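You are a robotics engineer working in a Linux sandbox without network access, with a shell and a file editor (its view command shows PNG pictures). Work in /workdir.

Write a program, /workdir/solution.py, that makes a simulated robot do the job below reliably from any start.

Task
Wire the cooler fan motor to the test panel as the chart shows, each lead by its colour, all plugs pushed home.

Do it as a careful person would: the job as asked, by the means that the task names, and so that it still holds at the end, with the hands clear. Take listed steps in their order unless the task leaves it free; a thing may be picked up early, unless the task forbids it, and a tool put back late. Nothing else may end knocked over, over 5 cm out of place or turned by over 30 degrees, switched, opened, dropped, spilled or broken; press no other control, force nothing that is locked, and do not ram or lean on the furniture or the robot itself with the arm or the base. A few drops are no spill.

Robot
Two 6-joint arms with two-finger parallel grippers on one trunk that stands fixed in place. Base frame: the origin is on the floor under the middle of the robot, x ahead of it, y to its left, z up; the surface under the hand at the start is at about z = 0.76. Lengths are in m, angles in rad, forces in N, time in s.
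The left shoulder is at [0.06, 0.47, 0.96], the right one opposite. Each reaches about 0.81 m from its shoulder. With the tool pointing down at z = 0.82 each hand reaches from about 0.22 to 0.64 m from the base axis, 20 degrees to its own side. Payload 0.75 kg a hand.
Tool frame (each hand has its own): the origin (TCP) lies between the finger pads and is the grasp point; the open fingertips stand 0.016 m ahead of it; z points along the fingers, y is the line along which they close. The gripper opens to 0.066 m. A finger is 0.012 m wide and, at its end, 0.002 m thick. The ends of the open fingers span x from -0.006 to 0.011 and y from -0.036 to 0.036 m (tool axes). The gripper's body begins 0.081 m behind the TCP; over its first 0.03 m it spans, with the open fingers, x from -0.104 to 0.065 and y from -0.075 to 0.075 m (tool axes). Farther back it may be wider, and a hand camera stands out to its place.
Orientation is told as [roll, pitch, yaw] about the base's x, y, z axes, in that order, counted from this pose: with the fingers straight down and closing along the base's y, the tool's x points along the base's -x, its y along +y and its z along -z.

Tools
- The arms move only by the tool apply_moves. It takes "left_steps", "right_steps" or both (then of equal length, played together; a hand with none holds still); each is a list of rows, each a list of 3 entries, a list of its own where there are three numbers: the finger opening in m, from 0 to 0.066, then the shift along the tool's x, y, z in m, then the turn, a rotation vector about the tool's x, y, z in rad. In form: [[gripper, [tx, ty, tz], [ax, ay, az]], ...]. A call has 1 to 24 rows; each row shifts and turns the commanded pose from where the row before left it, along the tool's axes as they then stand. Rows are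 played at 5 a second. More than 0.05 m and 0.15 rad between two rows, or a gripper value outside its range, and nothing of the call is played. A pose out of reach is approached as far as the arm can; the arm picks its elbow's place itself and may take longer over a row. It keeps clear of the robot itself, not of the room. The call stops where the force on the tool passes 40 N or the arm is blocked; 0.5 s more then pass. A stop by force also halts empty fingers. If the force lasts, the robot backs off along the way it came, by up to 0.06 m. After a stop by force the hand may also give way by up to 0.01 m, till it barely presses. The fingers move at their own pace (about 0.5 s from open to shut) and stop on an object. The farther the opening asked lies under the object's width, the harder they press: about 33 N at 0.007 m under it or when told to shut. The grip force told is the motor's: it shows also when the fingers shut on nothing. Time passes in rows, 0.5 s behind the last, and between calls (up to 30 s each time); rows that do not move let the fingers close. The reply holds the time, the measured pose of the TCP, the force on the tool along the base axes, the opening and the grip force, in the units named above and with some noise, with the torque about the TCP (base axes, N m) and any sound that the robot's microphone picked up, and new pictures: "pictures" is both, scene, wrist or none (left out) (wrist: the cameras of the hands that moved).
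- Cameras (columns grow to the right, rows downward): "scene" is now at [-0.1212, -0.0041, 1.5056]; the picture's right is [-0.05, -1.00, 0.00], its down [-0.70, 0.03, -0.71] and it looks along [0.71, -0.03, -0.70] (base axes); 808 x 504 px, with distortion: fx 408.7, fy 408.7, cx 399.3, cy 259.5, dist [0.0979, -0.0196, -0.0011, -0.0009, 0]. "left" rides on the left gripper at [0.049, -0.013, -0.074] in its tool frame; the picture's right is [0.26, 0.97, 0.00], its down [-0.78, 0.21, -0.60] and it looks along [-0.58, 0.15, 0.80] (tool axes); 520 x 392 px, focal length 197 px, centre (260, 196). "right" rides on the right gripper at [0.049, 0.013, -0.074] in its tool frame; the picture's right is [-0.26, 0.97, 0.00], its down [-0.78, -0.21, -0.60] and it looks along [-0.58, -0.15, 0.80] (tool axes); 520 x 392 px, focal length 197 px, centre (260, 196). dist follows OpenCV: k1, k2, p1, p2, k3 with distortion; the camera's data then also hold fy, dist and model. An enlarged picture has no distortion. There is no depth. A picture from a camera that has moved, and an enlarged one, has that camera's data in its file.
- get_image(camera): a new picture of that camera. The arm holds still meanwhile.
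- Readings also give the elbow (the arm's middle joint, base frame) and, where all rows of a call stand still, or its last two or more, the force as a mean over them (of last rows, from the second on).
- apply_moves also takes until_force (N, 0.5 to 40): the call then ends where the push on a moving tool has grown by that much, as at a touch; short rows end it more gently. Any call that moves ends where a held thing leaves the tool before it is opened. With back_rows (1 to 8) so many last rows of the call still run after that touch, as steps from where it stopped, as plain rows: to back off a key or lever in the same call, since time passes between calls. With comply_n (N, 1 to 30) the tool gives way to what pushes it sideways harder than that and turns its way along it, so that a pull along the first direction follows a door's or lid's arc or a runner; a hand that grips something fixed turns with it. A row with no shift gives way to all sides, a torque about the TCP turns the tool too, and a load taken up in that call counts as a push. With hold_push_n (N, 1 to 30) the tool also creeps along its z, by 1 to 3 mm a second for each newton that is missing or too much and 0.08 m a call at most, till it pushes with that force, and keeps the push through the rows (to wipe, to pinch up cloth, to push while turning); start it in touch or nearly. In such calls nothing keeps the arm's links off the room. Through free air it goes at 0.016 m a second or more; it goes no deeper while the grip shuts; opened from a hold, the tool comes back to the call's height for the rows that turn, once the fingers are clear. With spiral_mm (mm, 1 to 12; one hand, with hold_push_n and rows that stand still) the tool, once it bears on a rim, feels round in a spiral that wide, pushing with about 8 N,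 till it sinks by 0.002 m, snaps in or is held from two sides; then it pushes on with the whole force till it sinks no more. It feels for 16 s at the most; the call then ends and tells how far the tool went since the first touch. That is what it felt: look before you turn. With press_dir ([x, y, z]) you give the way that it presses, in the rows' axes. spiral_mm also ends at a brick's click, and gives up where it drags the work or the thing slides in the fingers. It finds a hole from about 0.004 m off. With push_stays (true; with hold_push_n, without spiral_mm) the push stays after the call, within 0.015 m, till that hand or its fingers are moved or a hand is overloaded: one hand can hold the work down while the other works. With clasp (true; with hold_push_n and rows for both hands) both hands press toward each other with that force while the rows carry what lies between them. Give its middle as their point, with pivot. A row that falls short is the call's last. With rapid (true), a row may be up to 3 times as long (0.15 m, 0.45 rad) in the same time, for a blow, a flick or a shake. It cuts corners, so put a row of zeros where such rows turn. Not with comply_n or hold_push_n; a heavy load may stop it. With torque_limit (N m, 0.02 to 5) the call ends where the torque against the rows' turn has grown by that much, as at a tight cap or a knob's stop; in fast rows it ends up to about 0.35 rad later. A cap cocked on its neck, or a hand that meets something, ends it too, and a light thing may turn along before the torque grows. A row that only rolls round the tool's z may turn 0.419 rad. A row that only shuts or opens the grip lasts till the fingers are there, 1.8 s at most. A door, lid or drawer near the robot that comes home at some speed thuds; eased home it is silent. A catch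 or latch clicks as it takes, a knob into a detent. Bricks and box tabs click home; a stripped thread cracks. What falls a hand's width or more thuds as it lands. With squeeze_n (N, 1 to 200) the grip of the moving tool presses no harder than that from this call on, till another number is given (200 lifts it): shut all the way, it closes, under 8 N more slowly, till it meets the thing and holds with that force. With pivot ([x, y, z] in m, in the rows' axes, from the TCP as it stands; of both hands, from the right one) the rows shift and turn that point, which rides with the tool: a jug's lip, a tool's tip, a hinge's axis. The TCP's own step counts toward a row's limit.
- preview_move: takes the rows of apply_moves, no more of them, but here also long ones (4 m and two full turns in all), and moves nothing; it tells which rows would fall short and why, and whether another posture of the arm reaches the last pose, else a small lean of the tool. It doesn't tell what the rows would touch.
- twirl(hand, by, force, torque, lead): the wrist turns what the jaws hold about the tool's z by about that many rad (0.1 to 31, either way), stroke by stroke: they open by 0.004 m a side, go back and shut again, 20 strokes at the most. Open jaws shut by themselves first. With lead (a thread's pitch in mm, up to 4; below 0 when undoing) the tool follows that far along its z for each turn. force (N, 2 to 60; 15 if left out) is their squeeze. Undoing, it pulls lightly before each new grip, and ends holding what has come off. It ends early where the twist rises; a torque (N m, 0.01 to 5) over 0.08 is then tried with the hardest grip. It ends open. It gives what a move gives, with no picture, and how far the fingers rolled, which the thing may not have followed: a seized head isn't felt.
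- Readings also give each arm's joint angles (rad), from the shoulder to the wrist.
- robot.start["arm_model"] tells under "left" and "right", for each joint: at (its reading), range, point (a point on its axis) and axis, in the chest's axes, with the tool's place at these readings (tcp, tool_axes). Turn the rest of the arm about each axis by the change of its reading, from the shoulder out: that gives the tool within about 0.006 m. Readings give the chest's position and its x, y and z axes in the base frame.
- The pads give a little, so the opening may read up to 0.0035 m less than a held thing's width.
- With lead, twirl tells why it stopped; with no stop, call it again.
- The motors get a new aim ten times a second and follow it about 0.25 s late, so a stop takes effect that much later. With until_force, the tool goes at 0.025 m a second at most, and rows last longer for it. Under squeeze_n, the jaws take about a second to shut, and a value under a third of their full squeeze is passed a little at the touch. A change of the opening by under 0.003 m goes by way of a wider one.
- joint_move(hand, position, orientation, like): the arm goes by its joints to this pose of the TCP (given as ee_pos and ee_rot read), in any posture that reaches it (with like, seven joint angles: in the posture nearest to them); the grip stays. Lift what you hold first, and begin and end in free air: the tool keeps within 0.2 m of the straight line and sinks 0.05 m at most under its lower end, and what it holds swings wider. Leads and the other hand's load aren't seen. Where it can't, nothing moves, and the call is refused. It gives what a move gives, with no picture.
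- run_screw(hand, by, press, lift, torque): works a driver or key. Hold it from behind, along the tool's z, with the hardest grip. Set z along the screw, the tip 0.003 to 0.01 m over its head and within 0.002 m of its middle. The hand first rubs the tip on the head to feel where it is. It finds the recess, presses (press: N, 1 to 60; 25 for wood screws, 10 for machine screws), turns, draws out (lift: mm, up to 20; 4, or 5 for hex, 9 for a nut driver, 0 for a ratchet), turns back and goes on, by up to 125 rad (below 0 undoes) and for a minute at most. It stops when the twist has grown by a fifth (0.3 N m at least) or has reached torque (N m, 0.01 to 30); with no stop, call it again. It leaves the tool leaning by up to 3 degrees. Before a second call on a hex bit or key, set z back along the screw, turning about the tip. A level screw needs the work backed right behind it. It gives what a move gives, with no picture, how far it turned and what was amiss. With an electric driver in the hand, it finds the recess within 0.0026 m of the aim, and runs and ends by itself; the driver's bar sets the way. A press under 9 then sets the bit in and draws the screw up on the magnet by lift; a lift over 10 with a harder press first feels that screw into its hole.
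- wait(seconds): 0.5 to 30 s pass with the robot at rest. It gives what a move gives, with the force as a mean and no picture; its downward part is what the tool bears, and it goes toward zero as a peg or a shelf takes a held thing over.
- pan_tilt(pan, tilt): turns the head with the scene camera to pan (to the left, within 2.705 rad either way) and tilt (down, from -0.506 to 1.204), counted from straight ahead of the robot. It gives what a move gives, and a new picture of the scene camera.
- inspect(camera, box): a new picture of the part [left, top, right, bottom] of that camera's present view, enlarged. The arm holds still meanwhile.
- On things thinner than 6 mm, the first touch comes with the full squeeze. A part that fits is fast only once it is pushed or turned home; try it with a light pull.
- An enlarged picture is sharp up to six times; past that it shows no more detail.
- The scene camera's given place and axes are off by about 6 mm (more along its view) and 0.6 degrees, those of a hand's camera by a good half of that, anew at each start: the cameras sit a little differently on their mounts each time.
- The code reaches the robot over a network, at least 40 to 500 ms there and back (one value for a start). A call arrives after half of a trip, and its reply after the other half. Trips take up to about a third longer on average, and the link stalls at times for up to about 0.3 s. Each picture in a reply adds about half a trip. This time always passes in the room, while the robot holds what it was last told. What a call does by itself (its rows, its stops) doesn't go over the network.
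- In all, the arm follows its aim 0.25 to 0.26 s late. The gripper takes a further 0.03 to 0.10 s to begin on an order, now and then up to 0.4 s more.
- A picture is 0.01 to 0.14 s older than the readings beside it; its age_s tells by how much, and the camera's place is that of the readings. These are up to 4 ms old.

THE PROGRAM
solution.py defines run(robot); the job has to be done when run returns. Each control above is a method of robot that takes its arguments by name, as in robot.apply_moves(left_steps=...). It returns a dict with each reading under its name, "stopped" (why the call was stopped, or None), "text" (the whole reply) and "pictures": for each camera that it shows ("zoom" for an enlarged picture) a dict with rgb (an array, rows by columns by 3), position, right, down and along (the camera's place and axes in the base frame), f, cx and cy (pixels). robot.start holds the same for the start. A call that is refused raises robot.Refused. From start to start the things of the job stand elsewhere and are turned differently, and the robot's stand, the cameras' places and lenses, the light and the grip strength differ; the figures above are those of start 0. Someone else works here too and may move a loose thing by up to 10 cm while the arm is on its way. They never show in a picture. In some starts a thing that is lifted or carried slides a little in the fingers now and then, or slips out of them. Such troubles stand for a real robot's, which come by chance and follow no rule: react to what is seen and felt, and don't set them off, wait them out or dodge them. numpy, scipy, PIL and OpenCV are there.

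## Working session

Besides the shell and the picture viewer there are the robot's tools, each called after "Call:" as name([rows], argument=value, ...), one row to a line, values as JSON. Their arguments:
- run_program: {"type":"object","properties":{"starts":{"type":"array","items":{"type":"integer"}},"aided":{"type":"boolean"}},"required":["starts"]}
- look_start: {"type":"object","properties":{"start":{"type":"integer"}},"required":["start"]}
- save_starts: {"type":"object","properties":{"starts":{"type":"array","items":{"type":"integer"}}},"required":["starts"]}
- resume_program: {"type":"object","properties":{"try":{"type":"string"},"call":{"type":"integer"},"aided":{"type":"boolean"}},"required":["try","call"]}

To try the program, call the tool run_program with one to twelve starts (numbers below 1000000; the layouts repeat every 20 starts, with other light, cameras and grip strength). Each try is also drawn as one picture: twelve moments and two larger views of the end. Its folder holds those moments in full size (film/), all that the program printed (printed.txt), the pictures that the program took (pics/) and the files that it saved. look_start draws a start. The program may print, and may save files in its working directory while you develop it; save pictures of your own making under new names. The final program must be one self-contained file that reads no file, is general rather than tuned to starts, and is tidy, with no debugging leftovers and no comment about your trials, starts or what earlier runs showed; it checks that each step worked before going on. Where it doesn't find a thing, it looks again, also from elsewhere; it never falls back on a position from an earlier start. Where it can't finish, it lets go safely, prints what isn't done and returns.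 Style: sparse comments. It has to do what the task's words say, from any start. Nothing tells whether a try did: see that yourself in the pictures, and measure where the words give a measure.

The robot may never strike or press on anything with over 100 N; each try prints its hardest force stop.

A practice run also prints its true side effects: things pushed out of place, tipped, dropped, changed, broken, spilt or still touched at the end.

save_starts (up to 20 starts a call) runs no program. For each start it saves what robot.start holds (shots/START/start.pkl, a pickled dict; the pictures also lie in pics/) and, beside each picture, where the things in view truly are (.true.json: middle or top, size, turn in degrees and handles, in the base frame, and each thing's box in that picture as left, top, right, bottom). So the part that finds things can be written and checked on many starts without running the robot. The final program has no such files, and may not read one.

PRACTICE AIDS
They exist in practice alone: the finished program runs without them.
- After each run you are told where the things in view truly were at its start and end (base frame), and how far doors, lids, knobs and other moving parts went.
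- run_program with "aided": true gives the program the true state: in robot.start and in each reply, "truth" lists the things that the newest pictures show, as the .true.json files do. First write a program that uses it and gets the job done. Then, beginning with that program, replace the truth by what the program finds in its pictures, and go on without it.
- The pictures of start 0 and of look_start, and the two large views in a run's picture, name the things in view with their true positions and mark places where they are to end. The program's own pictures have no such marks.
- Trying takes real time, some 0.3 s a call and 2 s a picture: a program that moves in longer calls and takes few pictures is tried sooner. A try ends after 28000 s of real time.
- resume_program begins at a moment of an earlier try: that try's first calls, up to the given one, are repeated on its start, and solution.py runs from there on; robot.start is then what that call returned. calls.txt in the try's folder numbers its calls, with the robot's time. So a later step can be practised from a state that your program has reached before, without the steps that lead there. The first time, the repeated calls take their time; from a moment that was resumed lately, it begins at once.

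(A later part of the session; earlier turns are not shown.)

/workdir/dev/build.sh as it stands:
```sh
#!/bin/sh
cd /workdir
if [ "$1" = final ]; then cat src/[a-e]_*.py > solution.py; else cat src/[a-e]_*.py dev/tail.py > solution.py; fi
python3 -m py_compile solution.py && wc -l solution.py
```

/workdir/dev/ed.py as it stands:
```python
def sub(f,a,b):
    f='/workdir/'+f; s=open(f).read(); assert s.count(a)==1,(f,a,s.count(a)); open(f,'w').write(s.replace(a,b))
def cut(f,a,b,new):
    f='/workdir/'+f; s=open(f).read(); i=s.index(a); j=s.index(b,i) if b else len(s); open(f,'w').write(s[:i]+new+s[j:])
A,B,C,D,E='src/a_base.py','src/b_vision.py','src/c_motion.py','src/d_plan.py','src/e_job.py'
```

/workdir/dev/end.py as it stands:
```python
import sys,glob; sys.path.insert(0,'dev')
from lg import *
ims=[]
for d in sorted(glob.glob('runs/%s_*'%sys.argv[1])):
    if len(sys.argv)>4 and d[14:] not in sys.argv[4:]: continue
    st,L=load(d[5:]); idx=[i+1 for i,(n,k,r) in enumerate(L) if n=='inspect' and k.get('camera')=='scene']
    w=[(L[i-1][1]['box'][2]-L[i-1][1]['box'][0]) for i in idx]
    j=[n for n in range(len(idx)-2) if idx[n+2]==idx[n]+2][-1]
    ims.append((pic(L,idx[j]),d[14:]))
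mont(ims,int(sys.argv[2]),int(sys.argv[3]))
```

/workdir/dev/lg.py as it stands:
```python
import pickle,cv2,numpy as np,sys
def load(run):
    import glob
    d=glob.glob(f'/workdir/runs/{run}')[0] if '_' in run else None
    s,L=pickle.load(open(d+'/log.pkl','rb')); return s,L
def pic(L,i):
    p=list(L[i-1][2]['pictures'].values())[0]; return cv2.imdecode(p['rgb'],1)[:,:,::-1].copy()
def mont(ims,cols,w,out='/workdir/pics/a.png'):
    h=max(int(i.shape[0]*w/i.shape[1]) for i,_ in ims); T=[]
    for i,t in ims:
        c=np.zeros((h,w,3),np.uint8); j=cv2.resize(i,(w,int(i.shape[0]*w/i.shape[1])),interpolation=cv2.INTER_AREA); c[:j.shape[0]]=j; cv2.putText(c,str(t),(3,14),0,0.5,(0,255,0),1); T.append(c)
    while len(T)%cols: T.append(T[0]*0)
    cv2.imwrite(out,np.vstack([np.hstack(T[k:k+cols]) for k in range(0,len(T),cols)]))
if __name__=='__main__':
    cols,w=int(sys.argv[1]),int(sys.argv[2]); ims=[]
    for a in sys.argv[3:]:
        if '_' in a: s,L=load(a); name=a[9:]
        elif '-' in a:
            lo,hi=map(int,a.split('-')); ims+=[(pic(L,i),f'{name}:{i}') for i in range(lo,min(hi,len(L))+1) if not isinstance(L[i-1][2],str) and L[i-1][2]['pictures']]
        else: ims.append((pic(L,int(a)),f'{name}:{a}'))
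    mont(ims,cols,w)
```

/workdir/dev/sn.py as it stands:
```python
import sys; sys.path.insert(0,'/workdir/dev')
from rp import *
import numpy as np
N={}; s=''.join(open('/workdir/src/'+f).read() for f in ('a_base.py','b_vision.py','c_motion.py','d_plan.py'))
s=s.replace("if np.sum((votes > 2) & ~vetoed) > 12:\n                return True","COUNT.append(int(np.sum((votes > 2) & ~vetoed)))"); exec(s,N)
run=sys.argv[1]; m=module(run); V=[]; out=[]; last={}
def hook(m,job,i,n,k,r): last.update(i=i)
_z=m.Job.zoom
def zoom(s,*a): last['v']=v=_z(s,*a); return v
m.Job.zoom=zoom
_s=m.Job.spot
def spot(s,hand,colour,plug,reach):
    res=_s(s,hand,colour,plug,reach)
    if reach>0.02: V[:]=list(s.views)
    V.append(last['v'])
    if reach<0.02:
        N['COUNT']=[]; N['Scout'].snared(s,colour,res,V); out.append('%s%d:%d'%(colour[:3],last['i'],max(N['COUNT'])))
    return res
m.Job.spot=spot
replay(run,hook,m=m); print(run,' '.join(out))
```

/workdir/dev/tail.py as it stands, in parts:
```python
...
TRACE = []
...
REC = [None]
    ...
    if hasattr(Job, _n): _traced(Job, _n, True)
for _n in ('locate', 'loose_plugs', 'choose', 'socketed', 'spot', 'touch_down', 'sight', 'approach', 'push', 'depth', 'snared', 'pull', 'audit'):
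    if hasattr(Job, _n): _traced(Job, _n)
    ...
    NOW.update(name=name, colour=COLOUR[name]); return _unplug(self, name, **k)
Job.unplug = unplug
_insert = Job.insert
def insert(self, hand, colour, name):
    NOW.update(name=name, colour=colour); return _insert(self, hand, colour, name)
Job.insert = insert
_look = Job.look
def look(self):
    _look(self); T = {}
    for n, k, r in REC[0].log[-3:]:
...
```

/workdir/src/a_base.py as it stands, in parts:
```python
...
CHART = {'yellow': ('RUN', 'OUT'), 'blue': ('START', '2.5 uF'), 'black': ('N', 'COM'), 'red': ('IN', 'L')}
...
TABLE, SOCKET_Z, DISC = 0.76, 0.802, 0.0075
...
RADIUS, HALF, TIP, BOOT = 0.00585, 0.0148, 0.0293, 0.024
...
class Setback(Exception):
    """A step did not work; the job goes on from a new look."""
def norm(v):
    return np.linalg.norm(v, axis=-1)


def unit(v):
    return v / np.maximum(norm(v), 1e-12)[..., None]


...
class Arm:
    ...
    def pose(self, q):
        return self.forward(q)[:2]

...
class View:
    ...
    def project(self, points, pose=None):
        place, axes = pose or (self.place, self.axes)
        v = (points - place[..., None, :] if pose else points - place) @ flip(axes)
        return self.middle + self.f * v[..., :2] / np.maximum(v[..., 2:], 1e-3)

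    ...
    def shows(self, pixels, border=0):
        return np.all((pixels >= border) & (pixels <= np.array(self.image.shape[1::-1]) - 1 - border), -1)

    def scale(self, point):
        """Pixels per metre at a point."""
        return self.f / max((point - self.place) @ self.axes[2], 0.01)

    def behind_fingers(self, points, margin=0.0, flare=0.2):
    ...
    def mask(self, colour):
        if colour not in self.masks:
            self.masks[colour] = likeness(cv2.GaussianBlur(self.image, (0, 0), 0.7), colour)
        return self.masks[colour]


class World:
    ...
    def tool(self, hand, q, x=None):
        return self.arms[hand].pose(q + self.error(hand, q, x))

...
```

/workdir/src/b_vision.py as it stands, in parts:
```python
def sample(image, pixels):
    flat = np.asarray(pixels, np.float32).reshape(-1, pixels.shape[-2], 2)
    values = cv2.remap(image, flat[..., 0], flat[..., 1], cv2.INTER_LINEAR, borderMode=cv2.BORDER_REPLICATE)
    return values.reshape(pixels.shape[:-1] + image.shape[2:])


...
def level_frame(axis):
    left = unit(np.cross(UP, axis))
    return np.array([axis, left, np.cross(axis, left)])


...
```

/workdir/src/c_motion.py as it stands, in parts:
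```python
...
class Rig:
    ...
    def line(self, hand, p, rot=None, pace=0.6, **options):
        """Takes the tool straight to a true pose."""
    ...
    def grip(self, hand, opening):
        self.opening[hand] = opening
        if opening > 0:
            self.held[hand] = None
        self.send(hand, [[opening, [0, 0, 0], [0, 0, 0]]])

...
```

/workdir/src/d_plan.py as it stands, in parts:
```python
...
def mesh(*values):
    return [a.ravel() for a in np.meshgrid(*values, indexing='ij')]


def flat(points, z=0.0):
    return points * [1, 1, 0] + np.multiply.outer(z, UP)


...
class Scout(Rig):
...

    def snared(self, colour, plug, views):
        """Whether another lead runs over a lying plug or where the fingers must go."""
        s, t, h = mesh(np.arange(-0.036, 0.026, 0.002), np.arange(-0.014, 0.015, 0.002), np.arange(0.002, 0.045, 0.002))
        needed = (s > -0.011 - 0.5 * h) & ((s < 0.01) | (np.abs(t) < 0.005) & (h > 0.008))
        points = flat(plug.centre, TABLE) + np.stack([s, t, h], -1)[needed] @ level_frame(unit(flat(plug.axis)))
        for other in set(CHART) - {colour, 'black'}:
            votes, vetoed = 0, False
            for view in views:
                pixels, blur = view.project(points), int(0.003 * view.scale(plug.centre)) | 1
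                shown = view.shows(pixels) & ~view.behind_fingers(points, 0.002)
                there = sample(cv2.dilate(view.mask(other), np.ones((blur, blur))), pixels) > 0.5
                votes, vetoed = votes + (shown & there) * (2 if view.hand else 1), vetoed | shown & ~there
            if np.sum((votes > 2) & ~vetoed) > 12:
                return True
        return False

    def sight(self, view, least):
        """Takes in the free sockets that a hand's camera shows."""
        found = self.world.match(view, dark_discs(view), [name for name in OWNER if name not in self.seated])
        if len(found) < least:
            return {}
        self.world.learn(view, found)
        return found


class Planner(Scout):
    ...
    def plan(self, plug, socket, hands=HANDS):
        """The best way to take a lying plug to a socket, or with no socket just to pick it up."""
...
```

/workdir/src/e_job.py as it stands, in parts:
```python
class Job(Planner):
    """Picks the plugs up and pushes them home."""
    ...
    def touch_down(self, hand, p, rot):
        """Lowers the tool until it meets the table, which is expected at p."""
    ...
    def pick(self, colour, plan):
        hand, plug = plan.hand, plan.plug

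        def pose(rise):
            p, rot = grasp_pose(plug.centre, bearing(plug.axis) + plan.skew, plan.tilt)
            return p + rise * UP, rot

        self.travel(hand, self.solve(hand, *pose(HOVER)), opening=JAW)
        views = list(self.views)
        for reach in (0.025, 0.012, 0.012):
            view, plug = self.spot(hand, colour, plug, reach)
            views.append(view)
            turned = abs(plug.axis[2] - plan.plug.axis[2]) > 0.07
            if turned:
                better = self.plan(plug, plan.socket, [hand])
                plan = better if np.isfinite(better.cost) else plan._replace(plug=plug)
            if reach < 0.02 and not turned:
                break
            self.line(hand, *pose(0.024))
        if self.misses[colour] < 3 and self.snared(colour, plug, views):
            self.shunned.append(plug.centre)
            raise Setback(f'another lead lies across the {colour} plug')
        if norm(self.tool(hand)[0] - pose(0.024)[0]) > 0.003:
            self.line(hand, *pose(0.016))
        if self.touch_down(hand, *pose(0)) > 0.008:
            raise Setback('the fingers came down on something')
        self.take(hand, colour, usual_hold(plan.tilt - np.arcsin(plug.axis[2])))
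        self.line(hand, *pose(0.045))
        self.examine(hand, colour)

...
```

```bash
cd /workdir; cat > /tmp/e.py <<'E'
from ed import *
cut(D,"    def snared(","    def sight(",'''    def strays(self, colour, plug, views):
        """Where the views agree on another lead in the way of the fingers: distances aside of a plug, and heights."""
        s, t, h = mesh(np.arange(-0.034, 0.011, 0.002), np.arange(-0.016, 0.017, 0.002), np.arange(0.002, 0.045, 0.002))
        points = flat(plug.centre, TABLE) + np.stack([s, t, h], -1) @ level_frame(unit(flat(plug.axis)))
        found = np.zeros(len(points), bool)
        for other in set(CHART) - {colour, 'black'}:
            votes, vetoed = 0, False
            for view in views:
                pixels, blur = view.project(points), int(0.003 * view.scale(plug.centre)) | 1
                shown = view.shows(pixels) & ~view.behind_fingers(points, 0.002)
                there = sample(cv2.dilate(view.mask(other), np.ones((blur, blur))), pixels) > 0.5
                votes, vetoed = votes + (shown & there) * (2 if view.hand else 1), vetoed | shown & ~there
            found |= (votes > 2) & ~vetoed & (s > -0.011 - 0.5 * h)
        return np.abs(t[found]), h[found]

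''')
cut(E,"        if self.misses[colour] < 3 and self.snared(","        if self.touch_down(hand, *pose(0))",'''        aside, height = self.strays(colour, plug, views)
        if self.misses[colour] < 3 and np.sum(aside < np.where(height > 0.021, 0.001, 0.007)) > 10:
            self.shunned.append(plug.centre)
            raise Setback(f'another lead lies across the {colour} plug')
        if len(aside) > 12:
            # Shut fingers pass between the wires, and part them as they open.
            self.line(hand, *pose(0.05))
            self.grip(hand, 0.002)
            self.line(hand, *pose(plug.centre[2] - TABLE + RADIUS + 0.005), pace=0.3)
            self.grip(hand, 0.019 + 0.017 * abs(np.tan(plan.skew)))
        elif norm(self.tool(hand)[0] - pose(0.024)[0]) > 0.003:
            self.line(hand, *pose(0.016))
''')
sub('dev/tail.py',"'snared', ","")
sub('dev/tail.py',"Job.unplug = unplug\n","""Job.unplug = unplug
_strays = Job.strays
def strays(self, *a):
    t, h = _strays(self, *a)
    if len(t): TRACE.append('%4d   STRAYS %d blocking %d t>=%.0f h %.0f-%.0f' % (len(REC[0].log), len(t), np.sum(t < np.where(h > 0.021, 0.001, 0.007)), t.min() * 1e3, h.min() * 1e3, h.max() * 1e3))
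    return t, h
Job.strays = strays
""")
sub('dev/sn.py',"N['COUNT']=[]; N['Scout'].snared(s,colour,res,V); out.append('%s%d:%d'%(colour[:3],last['i'],max(N['COUNT'])))",
"t,h=N['Scout'].strays(s,colour,res,V)\n        if len(t): out.append('%s%d:%d/%d(t%.0f h%.0f-%.0f)'%(colour[:3],last['i'],len(t),np.sum(t<np.where(h>0.021,0.001,0.007)),t.min()*1e3,h.min()*1e3,h.max()*1e3))")
E
PYTHONPATH=dev python3 /tmp/e.py; dev/build.sh
(for s in 015_start26 015_start36 015_start33; do python3 dev/sn.py $s 2>&1 | grep ^01; done > /tmp/o1) & timeout 500 python3 dev/fk.py 0 2 7 12 16 18 2>&1 | cut -c1-200; wait; cat /tmp/o1
```

```text
1732 solution.py
0 yel l 1.6 RUN li(353,199,622 y-76 t75) ha(380,-13,625 y-40 t85) to(381,-14,514 y-40 t86) la(353,374,96 y38 t50) wa(367,171,87 y3 t27) min 0.050 0.087 0.17 z 95
0 blu l 0.9 START li(517,344,542 y-82 t81) ha(389,-60,545 y-25 t90) to(391,-61,434 y-26 t91) la(361,247,96 y38 t55) wa(368,131,87 y3 t32) min 0.027 0.086 0.29 z 96
0 bla r 0.8 N li(587,-357,466 y66 t75) ha(387,113,465 y45 t75) to(387,112,355 y46 t75) la(390,-127,97 y-33 t60) wa(388,-18,87 y4 t38) min 0.032 0.099 0.33 z 96
0 red r 0.9 IN li(333,-376,436 y83 t75) ha(426,-330,420 y30 t55) to(425,-330,310 y30 t55) la(391,-121,97 y35 t60) wa(392,-184,87 y1 t37) min 0.031 0.101 0.18 z 92
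2 yel l 0.8 RUN li(287,354,622 y-69 t76) ha(276,-70,625 y-57 t86) to(277,-70,514 y-57 t86) la(244,318,96 y36 t38) wa(249,181,87 y1 t27) min 0.051 0.031 0.22 z 96
2 blu l 0.8 START li(441,356,536 y-76 t71) ha(295,-73,541 y-27 t81) to(296,-73,430 y-27 t81) la(246,234,96 y36 t43) wa(249,141,87 y1 t32) min 0.028 0.024 0.19 z 96
2 bla r 1.3 N li(457,-324,463 y100 t75) ha(287,120,469 y30 t86) to(285,121,360 y29 t85) la(264,-117,96 y-34 t48) wa(264,19,87 y3 t38) min 0.021 0.023 0.31 z 96
2 red r 2.2 IN li(256,-278,433 y100 t75) ha(303,-289,426 y44 t66) to(302,-290,316 y44 t66) la(264,-80,96 y34 t48) wa(264,-146,87 y0 t37) min 0.029 0.015 0.46 z 96
7 yel l 1.7 RUN li(378,299,623 y-94 t86) ha(350,-35,623 y-52 t86) to(351,-36,513 y-52 t86) la(397,349,96 y26 t50) wa(383,254,86 y-7 t27) min 0.050 0.120 0.24 z 94
7 blu l 1.0 START li(548,378,544 y-82 t96) ha(368,-49,534 y-37 t76) to(369,-50,424 y-37 t76) la(382,260,97 y26 t60) wa(375,212,87 y-4 t38) min 0.032 0.089 0.34 z 96
7 bla r 0.9 N li(600,-322,465 y68 t76) ha(352,164,474 y87 t96) to(353,165,363 y87 t96) la(363,-76,96 y-22 t60) wa(340,32,86 y15 t38) min 0.031 0.071 0.30 z 96
7 red r 0.8 IN li(362,-325,435 y86 t76) ha(412,-275,444 y42 t96) to(413,-274,333 y42 t96) la(361,-71,96 y29 t60) wa(374,-128,86 y8 t38) min 0.029 0.078 0.35 z 94
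12 yel l 0.6 RUN li(400,395,622 y-52 t76) ha(386,-13,625 y-43 t86) to(388,-13,514 y-43 t86) la(380,377,96 y35 t50) wa(382,236,87 y1 t27) min 0.050 0.108 0.18 z 95
12 blu l 0.8 START li(562,408,543 y-66 t81) ha(403,-35,541 y-28 t81) to(404,-35,430 y-28 t81) la(381,275,96 y35 t55) wa(381,196,87 y1 t32) min 0.028 0.101 0.28 z 96
12 bla r 1.6 N li(536,-317,464 y58 t80) ha(373,175,471 y70 t100) to(373,176,363 y70 t101) la(386,-65,97 y-39 t65) wa(396,54,86 y1 t51) min 0.030 0.085 0.23 z 95
12 red r 0.9 IN li(328,-314,434 y102 t76) ha(400,-265,418 y24 t55) to(400,-265,309 y24 t56) la(387,-52,97 y29 t60) wa(383,-106,87 y-4 t37) min 0.031 0.093 0.34 z 95
16 yel l 1.8 RUN li(299,80,584 y7 t85) ha(275,-94,584 y-49 t85) to(275,-94,514 y-49 t85) la(288,292,94 y30 t50) wa(276,116,86 y-4 t27) min 0.040 0.033 0.25 z 94
16 blu l 0.8 START li(481,291,539 y-90 t80) ha(284,-145,543 y-49 t90) to(280,-147,433 y-49 t90) la(278,161,94 y30 t55) wa(272,76,86 y-4 t32) min 0.027 0.019 0.24 z 94
16 bla r 1.2 N li(480,-404,466 y83 t76) ha(312,55,458 y19 t66) to(314,54,349 y18 t66) la(285,-189,98 y-30 t60) wa(276,-65,88 y4 t37) min 0.023 0.022 0.26 z 97
16 red r 1.2 IN li(285,-426,421 y80 t56) ha(317,-378,435 y34 t76) to(317,-377,325 y34 t76) la(284,-169,98 y38 t49) wa(288,-232,88 y3 t37) min 0.031 0.026 0.25 z 97
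18 yel l 0.7 RUN li(313,297,617 y-74 t76) ha(328,-28,622 y-44 t86) to(328,-29,514 y-43 t86) la(328,358,97 y35 t50) wa(332,189,87 y1 t27) min 0.050 0.071 0.29 z 96
18 blu l 1.1 START li(469,321,537 y-88 t91) ha(351,-69,533 y-29 t81) to(352,-71,424 y-28 t81) la(328,236,97 y35 t65) wa(329,149,87 y1 t42) min 0.029 0.048 0.21 z 97
18 bla r 1.2 N li(464,-402,466 y71 t75) ha(341,139,470 y37 t86) to(340,140,359 y36 t85) la(326,-100,96 y-42 t60) wa(344,25,86 y-1 t42) min 0.030 0.055 0.29 z 95
18 red r 1.0 IN li(297,-351,436 y94 t75) ha(325,-287,421 y37 t56) to(325,-286,311 y37 t56) la(329,-77,96 y26 t60) wa(321,-137,87 y-8 t37) min 0.030 0.042 0.29 z 94
015_start26 blu171:396/0(t8 h10-42) bla270:559/0(t6 h18-44)
015_start36 bla413:413/13(t0 h20-44) bla515:62/0(t8 h2-30)
015_start33 blu175:230/0(t10 h12-44)
```

Call:
run_program(starts=[41,42,49,50,53,54,56,43,44,45,46,55], aided=true)

```text
start 41: the program ran to its end; ended at 1919 s after 967 calls; force stops 0; side effects: none; picture: runs/016_start41/film.png
truly, at the start (base frame, m): red test lead middle [0.325, -0.433, 0.763]; red banana plug middle [0.281, -0.346, 0.766], turned 12.0 degrees; red banana plug middle [0.324, -0.336, 0.766], turned 12.0 degrees; yellow test lead middle [0.333, 0.343, 0.762]; yellow banana plug middle [0.296, 0.206, 0.766], turned -7.0 degrees; yellow banana plug middle [0.34, 0.201, 0.766], turned -7.0 degrees; blue test lead middle [0.454, 0.316, 0.762]; blue banana plug middle [0.439, 0.195, 0.766], turned 2.0 degrees; blue banana plug middle [0.483, 0.197, 0.766], turned 2.0 degrees; black test lead middle [0.45, -0.462, 0.763]; black banana plug middle [0.425, -0.358, 0.766], turned 1.0 degrees; black banana plug middle [0.469, -0.357, 0.766], turned 1.0 degrees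; wiring chart middle [0.466, -0.174, 0.926], turned -96.0 degrees; cooler fan motor middle [0.385, 0.053, 0.843], turned -88.0 degrees; fan test panel middle [0.446, -0.173, 0.797], turned -96.0 degrees; green motor cover middle [0.625, 0.025, 0.778], turned 90.0 degrees
truly, at the end (base frame, m): red test lead middle [0.271, -0.24, 0.786]; red banana plug middle [0.366, -0.228, 0.802], turned -93.0 degrees; red banana plug middle [0.361, -0.269, 0.802], turned -70.0 degrees; yellow test lead middle [0.231, -0.056, 0.757]; yellow banana plug middle [0.37, -0.186, 0.802], turned -97.0 degrees; yellow banana plug middle [0.306, 0.09, 0.802], turned -125.0 degrees; blue test lead middle [0.244, -0.063, 0.765]; blue banana plug middle [0.374, -0.144, 0.801], turned 155.0 degrees; blue banana plug middle [0.307, 0.05, 0.802], turned 92.0 degrees; black test lead middle [0.304, -0.067, 0.783]; black banana plug middle [0.313, 0.052, 0.766], turned 4.0 degrees; black banana plug middle [0.383, -0.061, 0.802], turned 90.0 degrees; wiring chart middle [0.466, -0.174, 0.926], turned -96.0 degrees; binding thread reel middle [0.555, -0.48, 0.785], turned 90.0 degrees; oil can middle [0.55, -0.61, 0.853], turned 90.0 degrees; fan test panel middle [0.446, -0.172, 0.797], turned -96.0 degrees
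START is not where it was seen
START is not where it was seen
the black plug is not where it was seen
Not done: the black lead is not plugged into COM.

start 42: the program ran to its end; ended at 779 s after 497 calls; force stops 0; side effects: none; picture: runs/016_start42/film.png
truly, at the start (base frame, m): red test lead middle [0.25, -0.328, 0.763]; red banana plug middle [0.247, -0.231, 0.766], turned -13.0 degrees; red banana plug middle [0.29, -0.24, 0.766], turned -13.0 degrees; yellow test lead middle [0.249, 0.434, 0.762]; yellow banana plug middle [0.243, 0.293, 0.766], turned 6.0 degrees; yellow banana plug middle [0.286, 0.298, 0.766], turned 6.0 degrees; blue test lead middle [0.401, 0.42, 0.762]; blue banana plug middle [0.411, 0.299, 0.766], turned 14.0 degrees; blue banana plug middle [0.453, 0.31, 0.766], turned 14.0 degrees; black test lead middle [0.453, -0.386, 0.763]; black banana plug middle [0.387, -0.303, 0.766], turned 26.0 degrees; black banana plug middle [0.426, -0.284, 0.766], turned 26.0 degrees; wiring chart middle [0.41, -0.084, 0.926], turned -90.0 degrees; fan test panel middle [0.391, -0.084, 0.797], turned -90.0 degrees; cooler fan motor middle [0.376, 0.146, 0.843], turned -88.0 degrees; binding thread reel middle [0.505, -0.38, 0.785], turned 90.0 degrees
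truly, at the end (base frame, m): red test lead middle [0.225, -0.174, 0.782]; red banana plug middle [0.316, -0.146, 0.802], turned 17.0 degrees; red banana plug middle [0.315, -0.188, 0.801], turned 4.0 degrees; yellow test lead middle [0.196, 0.035, 0.761]; yellow banana plug middle [0.316, -0.104, 0.802], turned -146.0 degrees; yellow banana plug middle [0.297, 0.183, 0.802], turned 151.0 degrees; blue test lead middle [0.205, 0.037, 0.769]; blue banana plug middle [0.316, -0.062, 0.802], turned -97.0 degrees; blue banana plug middle [0.299, 0.143, 0.802], turned 157.0 degrees; black test lead middle [0.21, 0.055, 0.777]; black banana plug middle [0.3, 0.103, 0.801], turned -54.0 degrees; black banana plug middle [0.317, 0.022, 0.802], turned 82.0 degrees; oil can middle [0.501, -0.512, 0.853], turned 90.0 degrees; binding thread reel middle [0.505, -0.38, 0.785], turned 90.0 degrees; wiring chart middle [0.41, -0.084, 0.926], turned -90.0 degrees; cooler fan motor middle [0.376, 0.146, 0.843], turned -88.0 degrees
the fingers did not close on the yellow plug alone
the right arm did not get through
the right arm did not get through
the right arm did not get through

start 49: the program ran to its end; ended at 658 s after 434 calls; force stops 0; side effects: tr red lead is still touched; tr black lead is still touched; picture: runs/016_start49/film.png
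truly, at the start (base frame, m): red test lead middle [0.298, -0.473, 0.763]; red banana plug middle [0.25, -0.389, 0.766], turned 15.0 degrees; red banana plug middle [0.292, -0.376, 0.766], turned 15.0 degrees; yellow test lead middle [0.295, 0.193, 0.762]; yellow banana plug middle [0.258, 0.057, 0.766], turned -7.0 degrees; yellow banana plug middle [0.302, 0.052, 0.766], turned -7.0 degrees; blue test lead middle [0.42, 0.378, 0.762]; blue banana plug middle [0.389, 0.261, 0.766], turned -6.0 degrees; blue banana plug middle [0.432, 0.257, 0.766], turned -6.0 degrees; black test lead middle [0.389, -0.45, 0.763]; black banana plug middle [0.415, -0.347, 0.766], turned -27.0 degrees; black banana plug middle [0.455, -0.367, 0.766], turned -27.0 degrees; wiring chart middle [0.41, -0.147, 0.926], turned -85.0 degrees; cooler fan motor middle [0.406, 0.088, 0.843], turned -102.0 degrees; fan test panel middle [0.39, -0.148, 0.797], turned -85.0 degrees; green motor cover middle [0.575, 0.025, 0.778], turned 90.0 degrees
truly, at the end (base frame, m): red test lead middle [0.234, -0.24, 0.78]; red banana plug middle [0.321, -0.217, 0.802], turned -16.0 degrees; red banana plug middle [0.324, -0.259, 0.802], turned -75.0 degrees; yellow test lead middle [0.226, -0.012, 0.774]; yellow banana plug middle [0.339, 0.142, 0.802], turned 84.0 degrees; yellow banana plug middle [0.317, -0.175, 0.802], turned 95.0 degrees; blue test lead middle [0.226, 0.001, 0.782]; blue banana plug middle [0.314, -0.133, 0.802], turned -86.0 degrees; blue banana plug middle [0.33, 0.103, 0.802], turned 116.0 degrees; black test lead middle [0.218, 0.014, 0.781]; black banana plug middle [0.322, 0.064, 0.802], turned 73.0 degrees; black banana plug middle [0.308, -0.049, 0.802], turned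 71.0 degrees; wiring chart middle [0.41, -0.147, 0.926], turned -85.0 degrees; binding thread reel middle [0.505, -0.48, 0.785], turned 90.0 degrees; oil can middle [0.5, -0.61, 0.853], turned 90.0 degrees; fan test panel middle [0.39, -0.148, 0.797], turned -85.0 degrees
truly, parts that move: grey motor shaft turns from 0 (shut) to 360 (open) degrees: 0.1 at the start, 0.1 to 0.1 on the way, 0.1 at the end

start 50: the program ran to its end; ended at 804 s after 433 calls; force stops 0; side effects: tr black lead is still touched; picture: runs/016_start50/film.png
truly, at the start (base frame, m): red test lead middle [0.319, -0.45, 0.763]; red banana plug middle [0.285, -0.358, 0.766], turned 6.0 degrees; red banana plug middle [0.328, -0.353, 0.766], turned 6.0 degrees; yellow test lead middle [0.292, 0.259, 0.762]; yellow banana plug middle [0.223, 0.136, 0.766], turned -21.0 degrees; yellow banana plug middle [0.265, 0.12, 0.766], turned -21.0 degrees; blue test lead middle [0.471, 0.415, 0.762]; blue banana plug middle [0.403, 0.32, 0.766], turned -35.0 degrees; blue banana plug middle [0.439, 0.295, 0.766], turned -35.0 degrees; black test lead middle [0.456, -0.461, 0.763]; black banana plug middle [0.458, -0.357, 0.766], turned -9.0 degrees; black banana plug middle [0.501, -0.363, 0.766], turned -8.0 degrees; wiring chart middle [0.426, -0.11, 0.926], turned -86.0 degrees; cooler fan motor middle [0.401, 0.117, 0.843], turned -95.0 degrees; fan test panel middle [0.407, -0.112, 0.797], turned -86.0 degrees; green motor cover middle [0.575, 0.075, 0.778], turned 90.0 degrees
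truly, at the end (base frame, m): red test lead middle [0.247, -0.207, 0.785]; red banana plug middle [0.337, -0.18, 0.802], turned -80.0 degrees; red banana plug middle [0.34, -0.222, 0.802], turned 14.0 degrees; yellow test lead middle [0.239, 0.032, 0.785]; yellow banana plug middle [0.334, -0.138, 0.802], turned -73.0 degrees; yellow banana plug middle [0.328, 0.164, 0.802], turned 92.0 degrees; blue test lead middle [0.226, 0.011, 0.777]; blue banana plug middle [0.331, -0.096, 0.802], turned -87.0 degrees; blue banana plug middle [0.324, 0.124, 0.802], turned -101.0 degrees; black test lead middle [0.223, 0.04, 0.782]; black banana plug middle [0.32, 0.084, 0.802], turned -71.0 degrees; black banana plug middle [0.325, -0.012, 0.802], turned 33.0 degrees; oil can middle [0.5, -0.56, 0.853], turned 90.0 degrees; binding thread reel middle [0.521, -0.426, 0.785], turned 50.0 degrees; wiring chart middle [0.427, -0.11, 0.926], turned -86.0 degrees; blue lead wire middle [0.571, -0.52, 0.761]
truly, parts that move: grey motor shaft turns from 0 (shut) to 360 (open) degrees: 0.1 at the start, 0.1 to 0.1 on the way, 0.1 at the end
the plug cannot be brought to N as it is held

start 53: the program ran to its end; ended at 695 s after 429 calls; force stops 0; side effects: none; picture: runs/016_start53/film.png
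truly, at the start (base frame, m): red test lead middle [0.274, -0.39, 0.763]; red banana plug middle [0.269, -0.293, 0.766], turned -12.0 degrees; red banana plug middle [0.312, -0.301, 0.766], turned -12.0 degrees; yellow test lead middle [0.305, 0.463, 0.762]; yellow banana plug middle [0.258, 0.33, 0.766], turned -11.0 degrees; yellow banana plug middle [0.301, 0.322, 0.766], turned -11.0 degrees; blue test lead middle [0.429, 0.456, 0.762]; blue banana plug middle [0.407, 0.336, 0.766], turned -1.0 degrees; blue banana plug middle [0.451, 0.336, 0.766], turned -1.0 degrees; black test lead middle [0.373, -0.346, 0.763]; black banana plug middle [0.363, -0.24, 0.766], turned -8.0 degrees; black banana plug middle [0.407, -0.245, 0.766], turned -8.0 degrees; wiring chart middle [0.426, -0.037, 0.926], turned -86.0 degrees; cooler fan motor middle [0.4, 0.204, 0.843], turned -84.0 degrees; fan test panel middle [0.406, -0.038, 0.797], turned -86.0 degrees; green motor cover middle [0.575, 0.125, 0.778], turned 90.0 degrees
truly, at the end (base frame, m): red test lead middle [0.246, -0.135, 0.783]; red banana plug middle [0.337, -0.107, 0.801], turned -6.0 degrees; red banana plug middle [0.339, -0.149, 0.801], turned 16.0 degrees; yellow test lead middle [0.214, 0.08, 0.769]; yellow banana plug middle [0.334, -0.065, 0.802], turned -88.0 degrees; yellow banana plug middle [0.318, 0.236, 0.802], turned 169.0 degrees; blue test lead middle [0.225, 0.081, 0.775]; blue banana plug middle [0.331, -0.023, 0.802], turned 98.0 degrees; blue banana plug middle [0.323, 0.196, 0.802], turned 159.0 degrees; black test lead middle [0.227, 0.104, 0.778]; black banana plug middle [0.327, 0.156, 0.801], turned -43.0 degrees; black banana plug middle [0.324, 0.061, 0.802], turned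 87.0 degrees; oil can middle [0.5, -0.51, 0.853], turned 90.0 degrees; binding thread reel middle [0.505, -0.38, 0.785], turned 90.0 degrees; cooler fan motor middle [0.4, 0.204, 0.843], turned -84.0 degrees; blue lead wire middle [0.571, -0.47, 0.761]
truly, parts that move: grey motor shaft turns from 0 (shut) to 360 (open) degrees: 0.1 at the start, 0.1 to 0.1 on the way, 0.1 at the end

start 54: the program ran to its end; ended at 629 s after 402 calls; force stops 0; side effects: none; picture: runs/016_start54/film.png
truly, at the start (base frame, m): red test lead middle [0.286, -0.412, 0.763]; red banana plug middle [0.244, -0.324, 0.766], turned 11.0 degrees; red banana plug middle [0.287, -0.315, 0.766], turned 11.0 degrees; yellow test lead middle [0.242, 0.371, 0.762]; yellow banana plug middle [0.226, 0.23, 0.766], turned 1.0 degrees; yellow banana plug middle [0.27, 0.232, 0.766], turned 1.0 degrees; blue test lead middle [0.42, 0.415, 0.762]; blue banana plug middle [0.356, 0.312, 0.766], turned -23.0 degrees; blue banana plug middle [0.397, 0.295, 0.766], turned -23.0 degrees; black test lead middle [0.416, -0.397, 0.763]; black banana plug middle [0.376, -0.298, 0.766], turned 8.0 degrees; black banana plug middle [0.42, -0.29, 0.766], turned 9.0 degrees; cooler fan motor middle [0.389, 0.135, 0.843], turned -87.0 degrees; wiring chart middle [0.427, -0.101, 0.926], turned -90.0 degrees; fan test panel middle [0.407, -0.101, 0.797], turned -90.0 degrees; green motor cover middle [0.575, 0.075, 0.778], turned 90.0 degrees
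truly, at the end (base frame, m): red test lead middle [0.242, -0.188, 0.786]; red banana plug middle [0.332, -0.164, 0.801], turned -82.0 degrees; red banana plug middle [0.331, -0.206, 0.801], turned -57.0 degrees; yellow test lead middle [0.209, 0.02, 0.767]; yellow banana plug middle [0.332, -0.121, 0.802], turned -93.0 degrees; yellow banana plug middle [0.31, 0.171, 0.802], turned 173.0 degrees; blue test lead middle [0.219, 0.02, 0.773]; blue banana plug middle [0.333, -0.079, 0.802], turned -106.0 degrees; blue banana plug middle [0.312, 0.131, 0.802], turned 165.0 degrees; black test lead middle [0.225, 0.038, 0.776]; black banana plug middle [0.314, 0.091, 0.802], turned 13.0 degrees; black banana plug middle [0.333, 0.004, 0.802], turned 28.0 degrees; oil can middle [0.5, -0.56, 0.853], turned 90.0 degrees; binding thread reel middle [0.505, -0.43, 0.785], turned 90.0 degrees; wiring chart middle [0.427, -0.101, 0.926], turned -90.0 degrees; cooler fan motor middle [0.389, 0.135, 0.843], turned -87.0 degrees

start 56: the program ran to its end; ended at 1360 s after 939 calls; force stops 0; side effects: tr blue lead is still touched; tr black lead is still touched; picture: runs/016_start56/film.png
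truly, at the start (base frame, m): red test lead middle [0.301, -0.483, 0.763]; red banana plug middle [0.269, -0.391, 0.766], turned 5.0 degrees; red banana plug middle [0.313, -0.386, 0.766], turned 5.0 degrees; yellow test lead middle [0.212, 0.294, 0.762]; yellow banana plug middle [0.267, 0.163, 0.766], turned -148.0 degrees; yellow banana plug middle [0.305, 0.187, 0.766], turned -137.0 degrees; blue test lead middle [0.465, 0.359, 0.762]; blue banana plug middle [0.413, 0.25, 0.766], turned -16.0 degrees; blue banana plug middle [0.455, 0.238, 0.766], turned -16.0 degrees; black test lead middle [0.458, -0.469, 0.763]; black banana plug middle [0.402, -0.38, 0.766], turned 23.0 degrees; black banana plug middle [0.442, -0.363, 0.766], turned 23.0 degrees; cooler fan motor middle [0.4, 0.069, 0.843], turned -94.0 degrees; wiring chart middle [0.426, -0.159, 0.926], turned -86.0 degrees; fan test panel middle [0.407, -0.161, 0.797], turned -86.0 degrees; green motor cover middle [0.575, 0.025, 0.778], turned 90.0 degrees
truly, at the end (base frame, m): red test lead middle [0.248, -0.259, 0.783]; red banana plug middle [0.338, -0.23, 0.802], turned -79.0 degrees; red banana plug middle [0.342, -0.272, 0.802], turned 9.0 degrees; yellow test lead middle [0.285, 0.127, 0.786]; yellow banana plug middle [0.266, -0.024, 0.772], turned 40.0 degrees; yellow banana plug middle [0.326, 0.111, 0.802], turned -84.0 degrees; blue test lead middle [0.227, -0.027, 0.787]; blue banana plug middle [0.331, -0.146, 0.802], turned -85.0 degrees; blue banana plug middle [0.325, 0.07, 0.802], turned 116.0 degrees; black test lead middle [0.234, -0.019, 0.781]; black banana plug middle [0.324, -0.062, 0.802], turned -84.0 degrees; black banana plug middle [0.323, 0.03, 0.802], turned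 88.0 degrees; wiring chart middle [0.427, -0.159, 0.926], turned -85.0 degrees; binding thread reel middle [0.505, -0.48, 0.785], turned 90.0 degrees; oil can middle [0.5, -0.61, 0.853], turned 90.0 degrees; fan test panel middle [0.408, -0.161, 0.797], turned -85.0 degrees
truly, parts that move: grey motor shaft turns from 0 (shut) to 360 (open) degrees: 0.1 at the start, 0.1 to 0.1 on the way, 0.1 at the end
the fingers did not close on the yellow plug alone
the fingers did not close on the yellow plug alone
the fingers did not close on the yellow plug alone
the fingers did not close on the yellow plug alone
the fingers did not close on the black plug alone
the black plug is not where it was seen
the fingers did not close on the yellow plug alone
the yellow plug is not where it was seen
the yellow plug is not where it was seen
Not done: the yellow lead is not plugged into OUT.

start 43: the program ran to its end; ended at 748 s after 484 calls; force stops 0; side effects: tr yellow lead is still touched; picture: runs/016_start43/film.png
truly, at the start (base frame, m): red test lead middle [0.197, -0.325, 0.762]; red banana plug middle [0.238, -0.237, 0.766], turned -42.0 degrees; red banana plug middle [0.272, -0.264, 0.766], turned -39.0 degrees; yellow test lead middle [0.282, 0.377, 0.762]; yellow banana plug middle [0.283, 0.239, 0.766], turned 2.0 degrees; yellow banana plug middle [0.327, 0.241, 0.766], turned 9.0 degrees; blue test lead middle [0.334, 0.434, 0.762]; blue banana plug middle [0.319, 0.313, 0.766], turned 43.0 degrees; blue banana plug middle [0.363, 0.316, 0.766], turned 3.0 degrees; black test lead middle [0.35, -0.357, 0.763]; black banana plug middle [0.371, -0.252, 0.766], turned -24.0 degrees; black banana plug middle [0.411, -0.27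, 0.766], turned -24.0 degrees; wiring chart middle [0.41, -0.042, 0.926], turned -100.0 degrees; cooler fan motor middle [0.428, 0.194, 0.843], turned -87.0 degrees; fan test panel middle [0.39, -0.038, 0.797], turned -100.0 degrees; green motor cover middle [0.575, 0.125, 0.778], turned 90.0 degrees
truly, at the end (base frame, m): red test lead middle [0.224, -0.128, 0.789]; red banana plug middle [0.299, -0.128, 0.802], turned -100.0 degrees; red banana plug middle [0.306, -0.087, 0.802], turned -96.0 degrees; yellow test lead middle [0.235, 0.098, 0.779]; yellow banana plug middle [0.349, 0.23, 0.802], turned 127.0 degrees; yellow banana plug middle [0.313, -0.046, 0.802], turned 80.0 degrees; blue test lead middle [0.229, 0.106, 0.779]; blue banana plug middle [0.32, -0.004, 0.802], turned -128.0 degrees; blue banana plug middle [0.351, 0.19, 0.802], turned -173.0 degrees; black test lead middle [0.244, 0.127, 0.78]; black banana plug middle [0.352, 0.15, 0.802], turned -1.0 degrees; black banana plug middle [0.335, 0.078, 0.802], turned 77.0 degrees; oil can middle [0.5, -0.51, 0.853], turned 90.0 degrees; binding thread reel middle [0.505, -0.38, 0.785], turned 90.0 degrees; cooler fan motor middle [0.428, 0.194, 0.843], turned -87.0 degrees; blue lead wire middle [0.571, -0.47, 0.761]
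the right arm did not get through

start 44: the program ran to its end; ended at 870 s after 485 calls; force stops 3, the hardest at 40 N; side effects: none; picture: runs/016_start44/film.png
truly, at the start (base frame, m): red test lead middle [0.422, -0.425, 0.763]; red banana plug middle [0.396, -0.332, 0.766], turned 1.0 degrees; red banana plug middle [0.44, -0.33, 0.766], turned 1.0 degrees; yellow test lead middle [0.501, 0.351, 0.762]; yellow banana plug middle [0.415, 0.238, 0.766], turned -28.0 degrees; yellow banana plug middle [0.453, 0.217, 0.766], turned -29.0 degrees; blue test lead middle [0.384, 0.242, 0.765]; blue banana plug middle [0.406, 0.123, 0.766], turned 21.0 degrees; blue banana plug middle [0.446, 0.141, 0.766], turned 21.0 degrees; black test lead middle [0.608, -0.461, 0.763]; black banana plug middle [0.559, -0.369, 0.766], turned 21.0 degrees; black banana plug middle [0.6, -0.353, 0.766], turned 21.0 degrees; wiring chart middle [0.574, -0.14, 0.926], turned -96.0 degrees; cooler fan motor middle [0.569, 0.1, 0.843], turned -94.0 degrees; fan test panel middle [0.554, -0.138, 0.797], turned -96.0 degrees; green motor cover middle [0.725, 0.025, 0.778], turned 90.0 degrees
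truly, at the end (base frame, m): red test lead middle [0.339, -0.023, 0.782]; red banana plug middle [0.422, -0.067, 0.802], turned -127.0 degrees; red banana plug middle [0.394, -0.099, 0.802], turned 13.0 degrees; yellow test lead middle [0.519, 0.036, 0.81]; yellow banana plug middle [0.449, -0.036, 0.802], turned 32.0 degrees; yellow banana plug middle [0.443, -0.01, 0.807], turned 132.0 degrees; blue test lead middle [0.437, 0.082, 0.791]; blue banana plug middle [0.399, 0.192, 0.766], turned -65.0 degrees; blue banana plug middle [0.397, -0.028, 0.778], turned -148.0 degrees; black test lead middle [0.425, 0.004, 0.789]; black banana plug middle [0.373, 0.006, 0.802], turned -75.0 degrees
the fingers came down on something
the fingers came down on something
the fingers came down on something
the fingers came down on something
the fingers came down on something
the fingers came down on something
the fingers came down on something
the fingers did not close on the blue plug alone
the left arm did not get through
no hand can get at the plug in N
the left arm did not get through
the left arm did not get through
the left arm did not get through
the left arm did not get through
Not done: the blue lead is not plugged into START.
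Not done: the blue lead is not plugged into 2.5 uF.

start 45: the program ran to its end; ended at 1166 s after 787 calls; force stops 0; side effects: none; picture: runs/016_start45/film.png
truly, at the start (base frame, m): red test lead middle [0.354, -0.327, 0.763]; red banana plug middle [0.348, -0.23, 0.766], turned -11.0 degrees; red banana plug middle [0.392, -0.238, 0.766], turned -11.0 degrees; yellow test lead middle [0.463, 0.398, 0.766]; yellow banana plug middle [0.362, 0.301, 0.766], turned -36.0 degrees; yellow banana plug middle [0.397, 0.275, 0.766], turned -37.0 degrees; blue test lead middle [0.401, 0.462, 0.762]; blue banana plug middle [0.451, 0.352, 0.766], turned 35.0 degrees; blue banana plug middle [0.487, 0.377, 0.766], turned 32.0 degrees; black test lead middle [0.418, -0.41, 0.763]; black banana plug middle [0.447, -0.308, 0.766], turned -29.0 degrees; black banana plug middle [0.486, -0.328, 0.766], turned -29.0 degrees; wiring chart middle [0.525, -0.044, 0.926], turned -80.0 degrees; fan test panel middle [0.505, -0.048, 0.797], turned -80.0 degrees; cooler fan motor middle [0.512, 0.187, 0.843], turned -83.0 degrees
truly, at the end (base frame, m): red test lead middle [0.343, -0.148, 0.786]; red banana plug middle [0.432, -0.116, 0.802], turned 29.0 degrees; red banana plug middle [0.437, -0.157, 0.802], turned -80.0 degrees; yellow test lead middle [0.296, 0.225, 0.749]; yellow banana plug middle [0.34, 0.099, 0.771], turned -146.0 degrees; yellow banana plug middle [0.431, 0.217, 0.802], turned 160.0 degrees; blue test lead middle [0.327, 0.083, 0.783]; blue banana plug middle [0.422, -0.032, 0.802], turned -83.0 degrees; blue banana plug middle [0.436, 0.177, 0.802], turned -150.0 degrees; black test lead middle [0.327, 0.096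, 0.78]; black banana plug middle [0.441, 0.137, 0.802], turned -50.0 degrees; black banana plug middle [0.41, 0.051, 0.802], turned 89.0 degrees; oil can middle [0.6, -0.51, 0.853], turned 90.0 degrees
the left arm did not get through
the fingers did not close on the yellow plug alone
the fingers did not close on the yellow plug alone
the yellow plug sits badly in the fingers
the fingers came down on something
the fingers came down on something
the fingers did not close on the yellow plug alone
Not done: the yellow lead is not plugged into OUT.

start 46: the program ran to its end; ended at 534 s after 358 calls; force stops 0; side effects: none; picture: runs/016_start46/film.png
truly, at the start (base frame, m): red test lead middle [0.331, -0.378, 0.763]; red banana plug middle [0.307, -0.284, 0.766], turned -1.0 degrees; red banana plug middle [0.351, -0.283, 0.766], turned -1.0 degrees; yellow test lead middle [0.411, 0.431, 0.762]; yellow banana plug middle [0.313, 0.33, 0.766], turned -36.0 degrees; yellow banana plug middle [0.349, 0.304, 0.766], turned -31.0 degrees; blue test lead middle [0.478, 0.459, 0.764]; blue banana plug middle [0.46, 0.34, 0.766], turned -6.0 degrees; blue banana plug middle [0.495, 0.339, 0.766], turned 1.0 degrees; black test lead middle [0.497, -0.343, 0.763]; black banana plug middle [0.471, -0.24, 0.766], turned 1.0 degrees; black banana plug middle [0.515, -0.238, 0.766], turned 1.0 degrees; wiring chart middle [0.483, -0.035, 0.926], turned -86.0 degrees; fan test panel middle [0.463, -0.036, 0.797], turned -86.0 degrees; cooler fan motor middle [0.465, 0.185, 0.843], turned -90.0 degrees; binding thread reel middle [0.555, -0.38, 0.785], turned 90.0 degrees
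truly, at the end (base frame, m): red test lead middle [0.302, -0.132, 0.785]; red banana plug middle [0.393, -0.104, 0.802], turned 60.0 degrees; red banana plug middle [0.396, -0.146, 0.801], turned -51.0 degrees; yellow test lead middle [0.282, 0.089, 0.798]; yellow banana plug middle [0.391, -0.063, 0.802], turned -86.0 degrees; yellow banana plug middle [0.388, 0.225, 0.802], turned 107.0 degrees; blue test lead middle [0.288, 0.096, 0.794]; blue banana plug middle [0.387, -0.021, 0.802], turned -86.0 degrees; blue banana plug middle [0.388, 0.185, 0.802], turned -86.0 degrees; black test lead middle [0.283, 0.101, 0.789]; black banana plug middle [0.388, 0.145, 0.802], turned 147.0 degrees; black banana plug middle [0.381, 0.063, 0.802], turned 94.0 degrees; oil can middle [0.55, -0.51, 0.853], turned 90.0 degrees; binding thread reel middle [0.555, -0.38, 0.785], turned 90.0 degrees; cooler fan motor middle [0.465, 0.185, 0.843], turned -90.0 degrees
truly, parts that move: grey motor shaft turns from 0 (shut) to 360 (open) degrees: 0.1 at the start, 0.1 to 0.1 on the way, 0.1 at the end

start 55: the program ran to its end; ended at 523 s after 355 calls; force stops 0; side effects: none; picture: runs/016_start55/film.png
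truly, at the start (base frame, m): red test lead middle [0.268, -0.363, 0.763]; red banana plug middle [0.302, -0.272, 0.766], turned -35.0 degrees; red banana plug middle [0.338, -0.296, 0.766], turned -35.0 degrees; yellow test lead middle [0.415, 0.452, 0.762]; yellow banana plug middle [0.328, 0.34, 0.766], turned -30.0 degrees; yellow banana plug middle [0.366, 0.319, 0.766], turned -29.0 degrees; blue test lead middle [0.511, 0.46, 0.764]; blue banana plug middle [0.462, 0.352, 0.766], turned 150.0 degrees; blue banana plug middle [0.504, 0.344, 0.766], turned -92.0 degrees; black test lead middle [0.502, -0.403, 0.763]; black banana plug middle [0.498, -0.297, 0.766], turned -11.0 degrees; black banana plug middle [0.541, -0.305, 0.766], turned -11.0 degrees; wiring chart middle [0.457, -0.043, 0.926], turned -96.0 degrees; fan test panel middle [0.437, -0.041, 0.797], turned -96.0 degrees; cooler fan motor middle [0.458, 0.204, 0.843], turned -95.0 degrees; green motor cover middle [0.625, 0.125, 0.778], turned 90.0 degrees
truly, at the end (base frame, m): red test lead middle [0.262, -0.106, 0.785]; red banana plug middle [0.356, -0.096, 0.802], turned 30.0 degrees; red banana plug middle [0.352, -0.137, 0.802], turned 72.0 degrees; yellow test lead middle [0.267, 0.111, 0.773]; yellow banana plug middle [0.361, -0.054, 0.802], turned -90.0 degrees; yellow banana plug middle [0.383, 0.251, 0.802], turned 96.0 degrees; blue test lead middle [0.288, 0.107, 0.784]; blue banana plug middle [0.365, -0.012, 0.802], turned -93.0 degrees; blue banana plug middle [0.38, 0.211, 0.802], turned 83.0 degrees; black test lead middle [0.276, 0.127, 0.783]; black banana plug middle [0.378, 0.171, 0.802], turned 90.0 degrees; black banana plug middle [0.374, 0.072, 0.802], turned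 83.0 degrees; oil can middle [0.55, -0.51, 0.853], turned 90.0 degrees; binding thread reel middle [0.555, -0.38, 0.785], turned 90.0 degrees; cooler fan motor middle [0.458, 0.204, 0.843], turned -95.0 degrees
truly, parts that move: grey motor shaft turns from 0 (shut) to 360 (open) degrees: 0.1 at the start, 0.1 to 0.1 on the way, 0.1 at the end
```

```bash
cd /workdir; python3 dev/end.py 016 3 600
```

```text
(no output)
```

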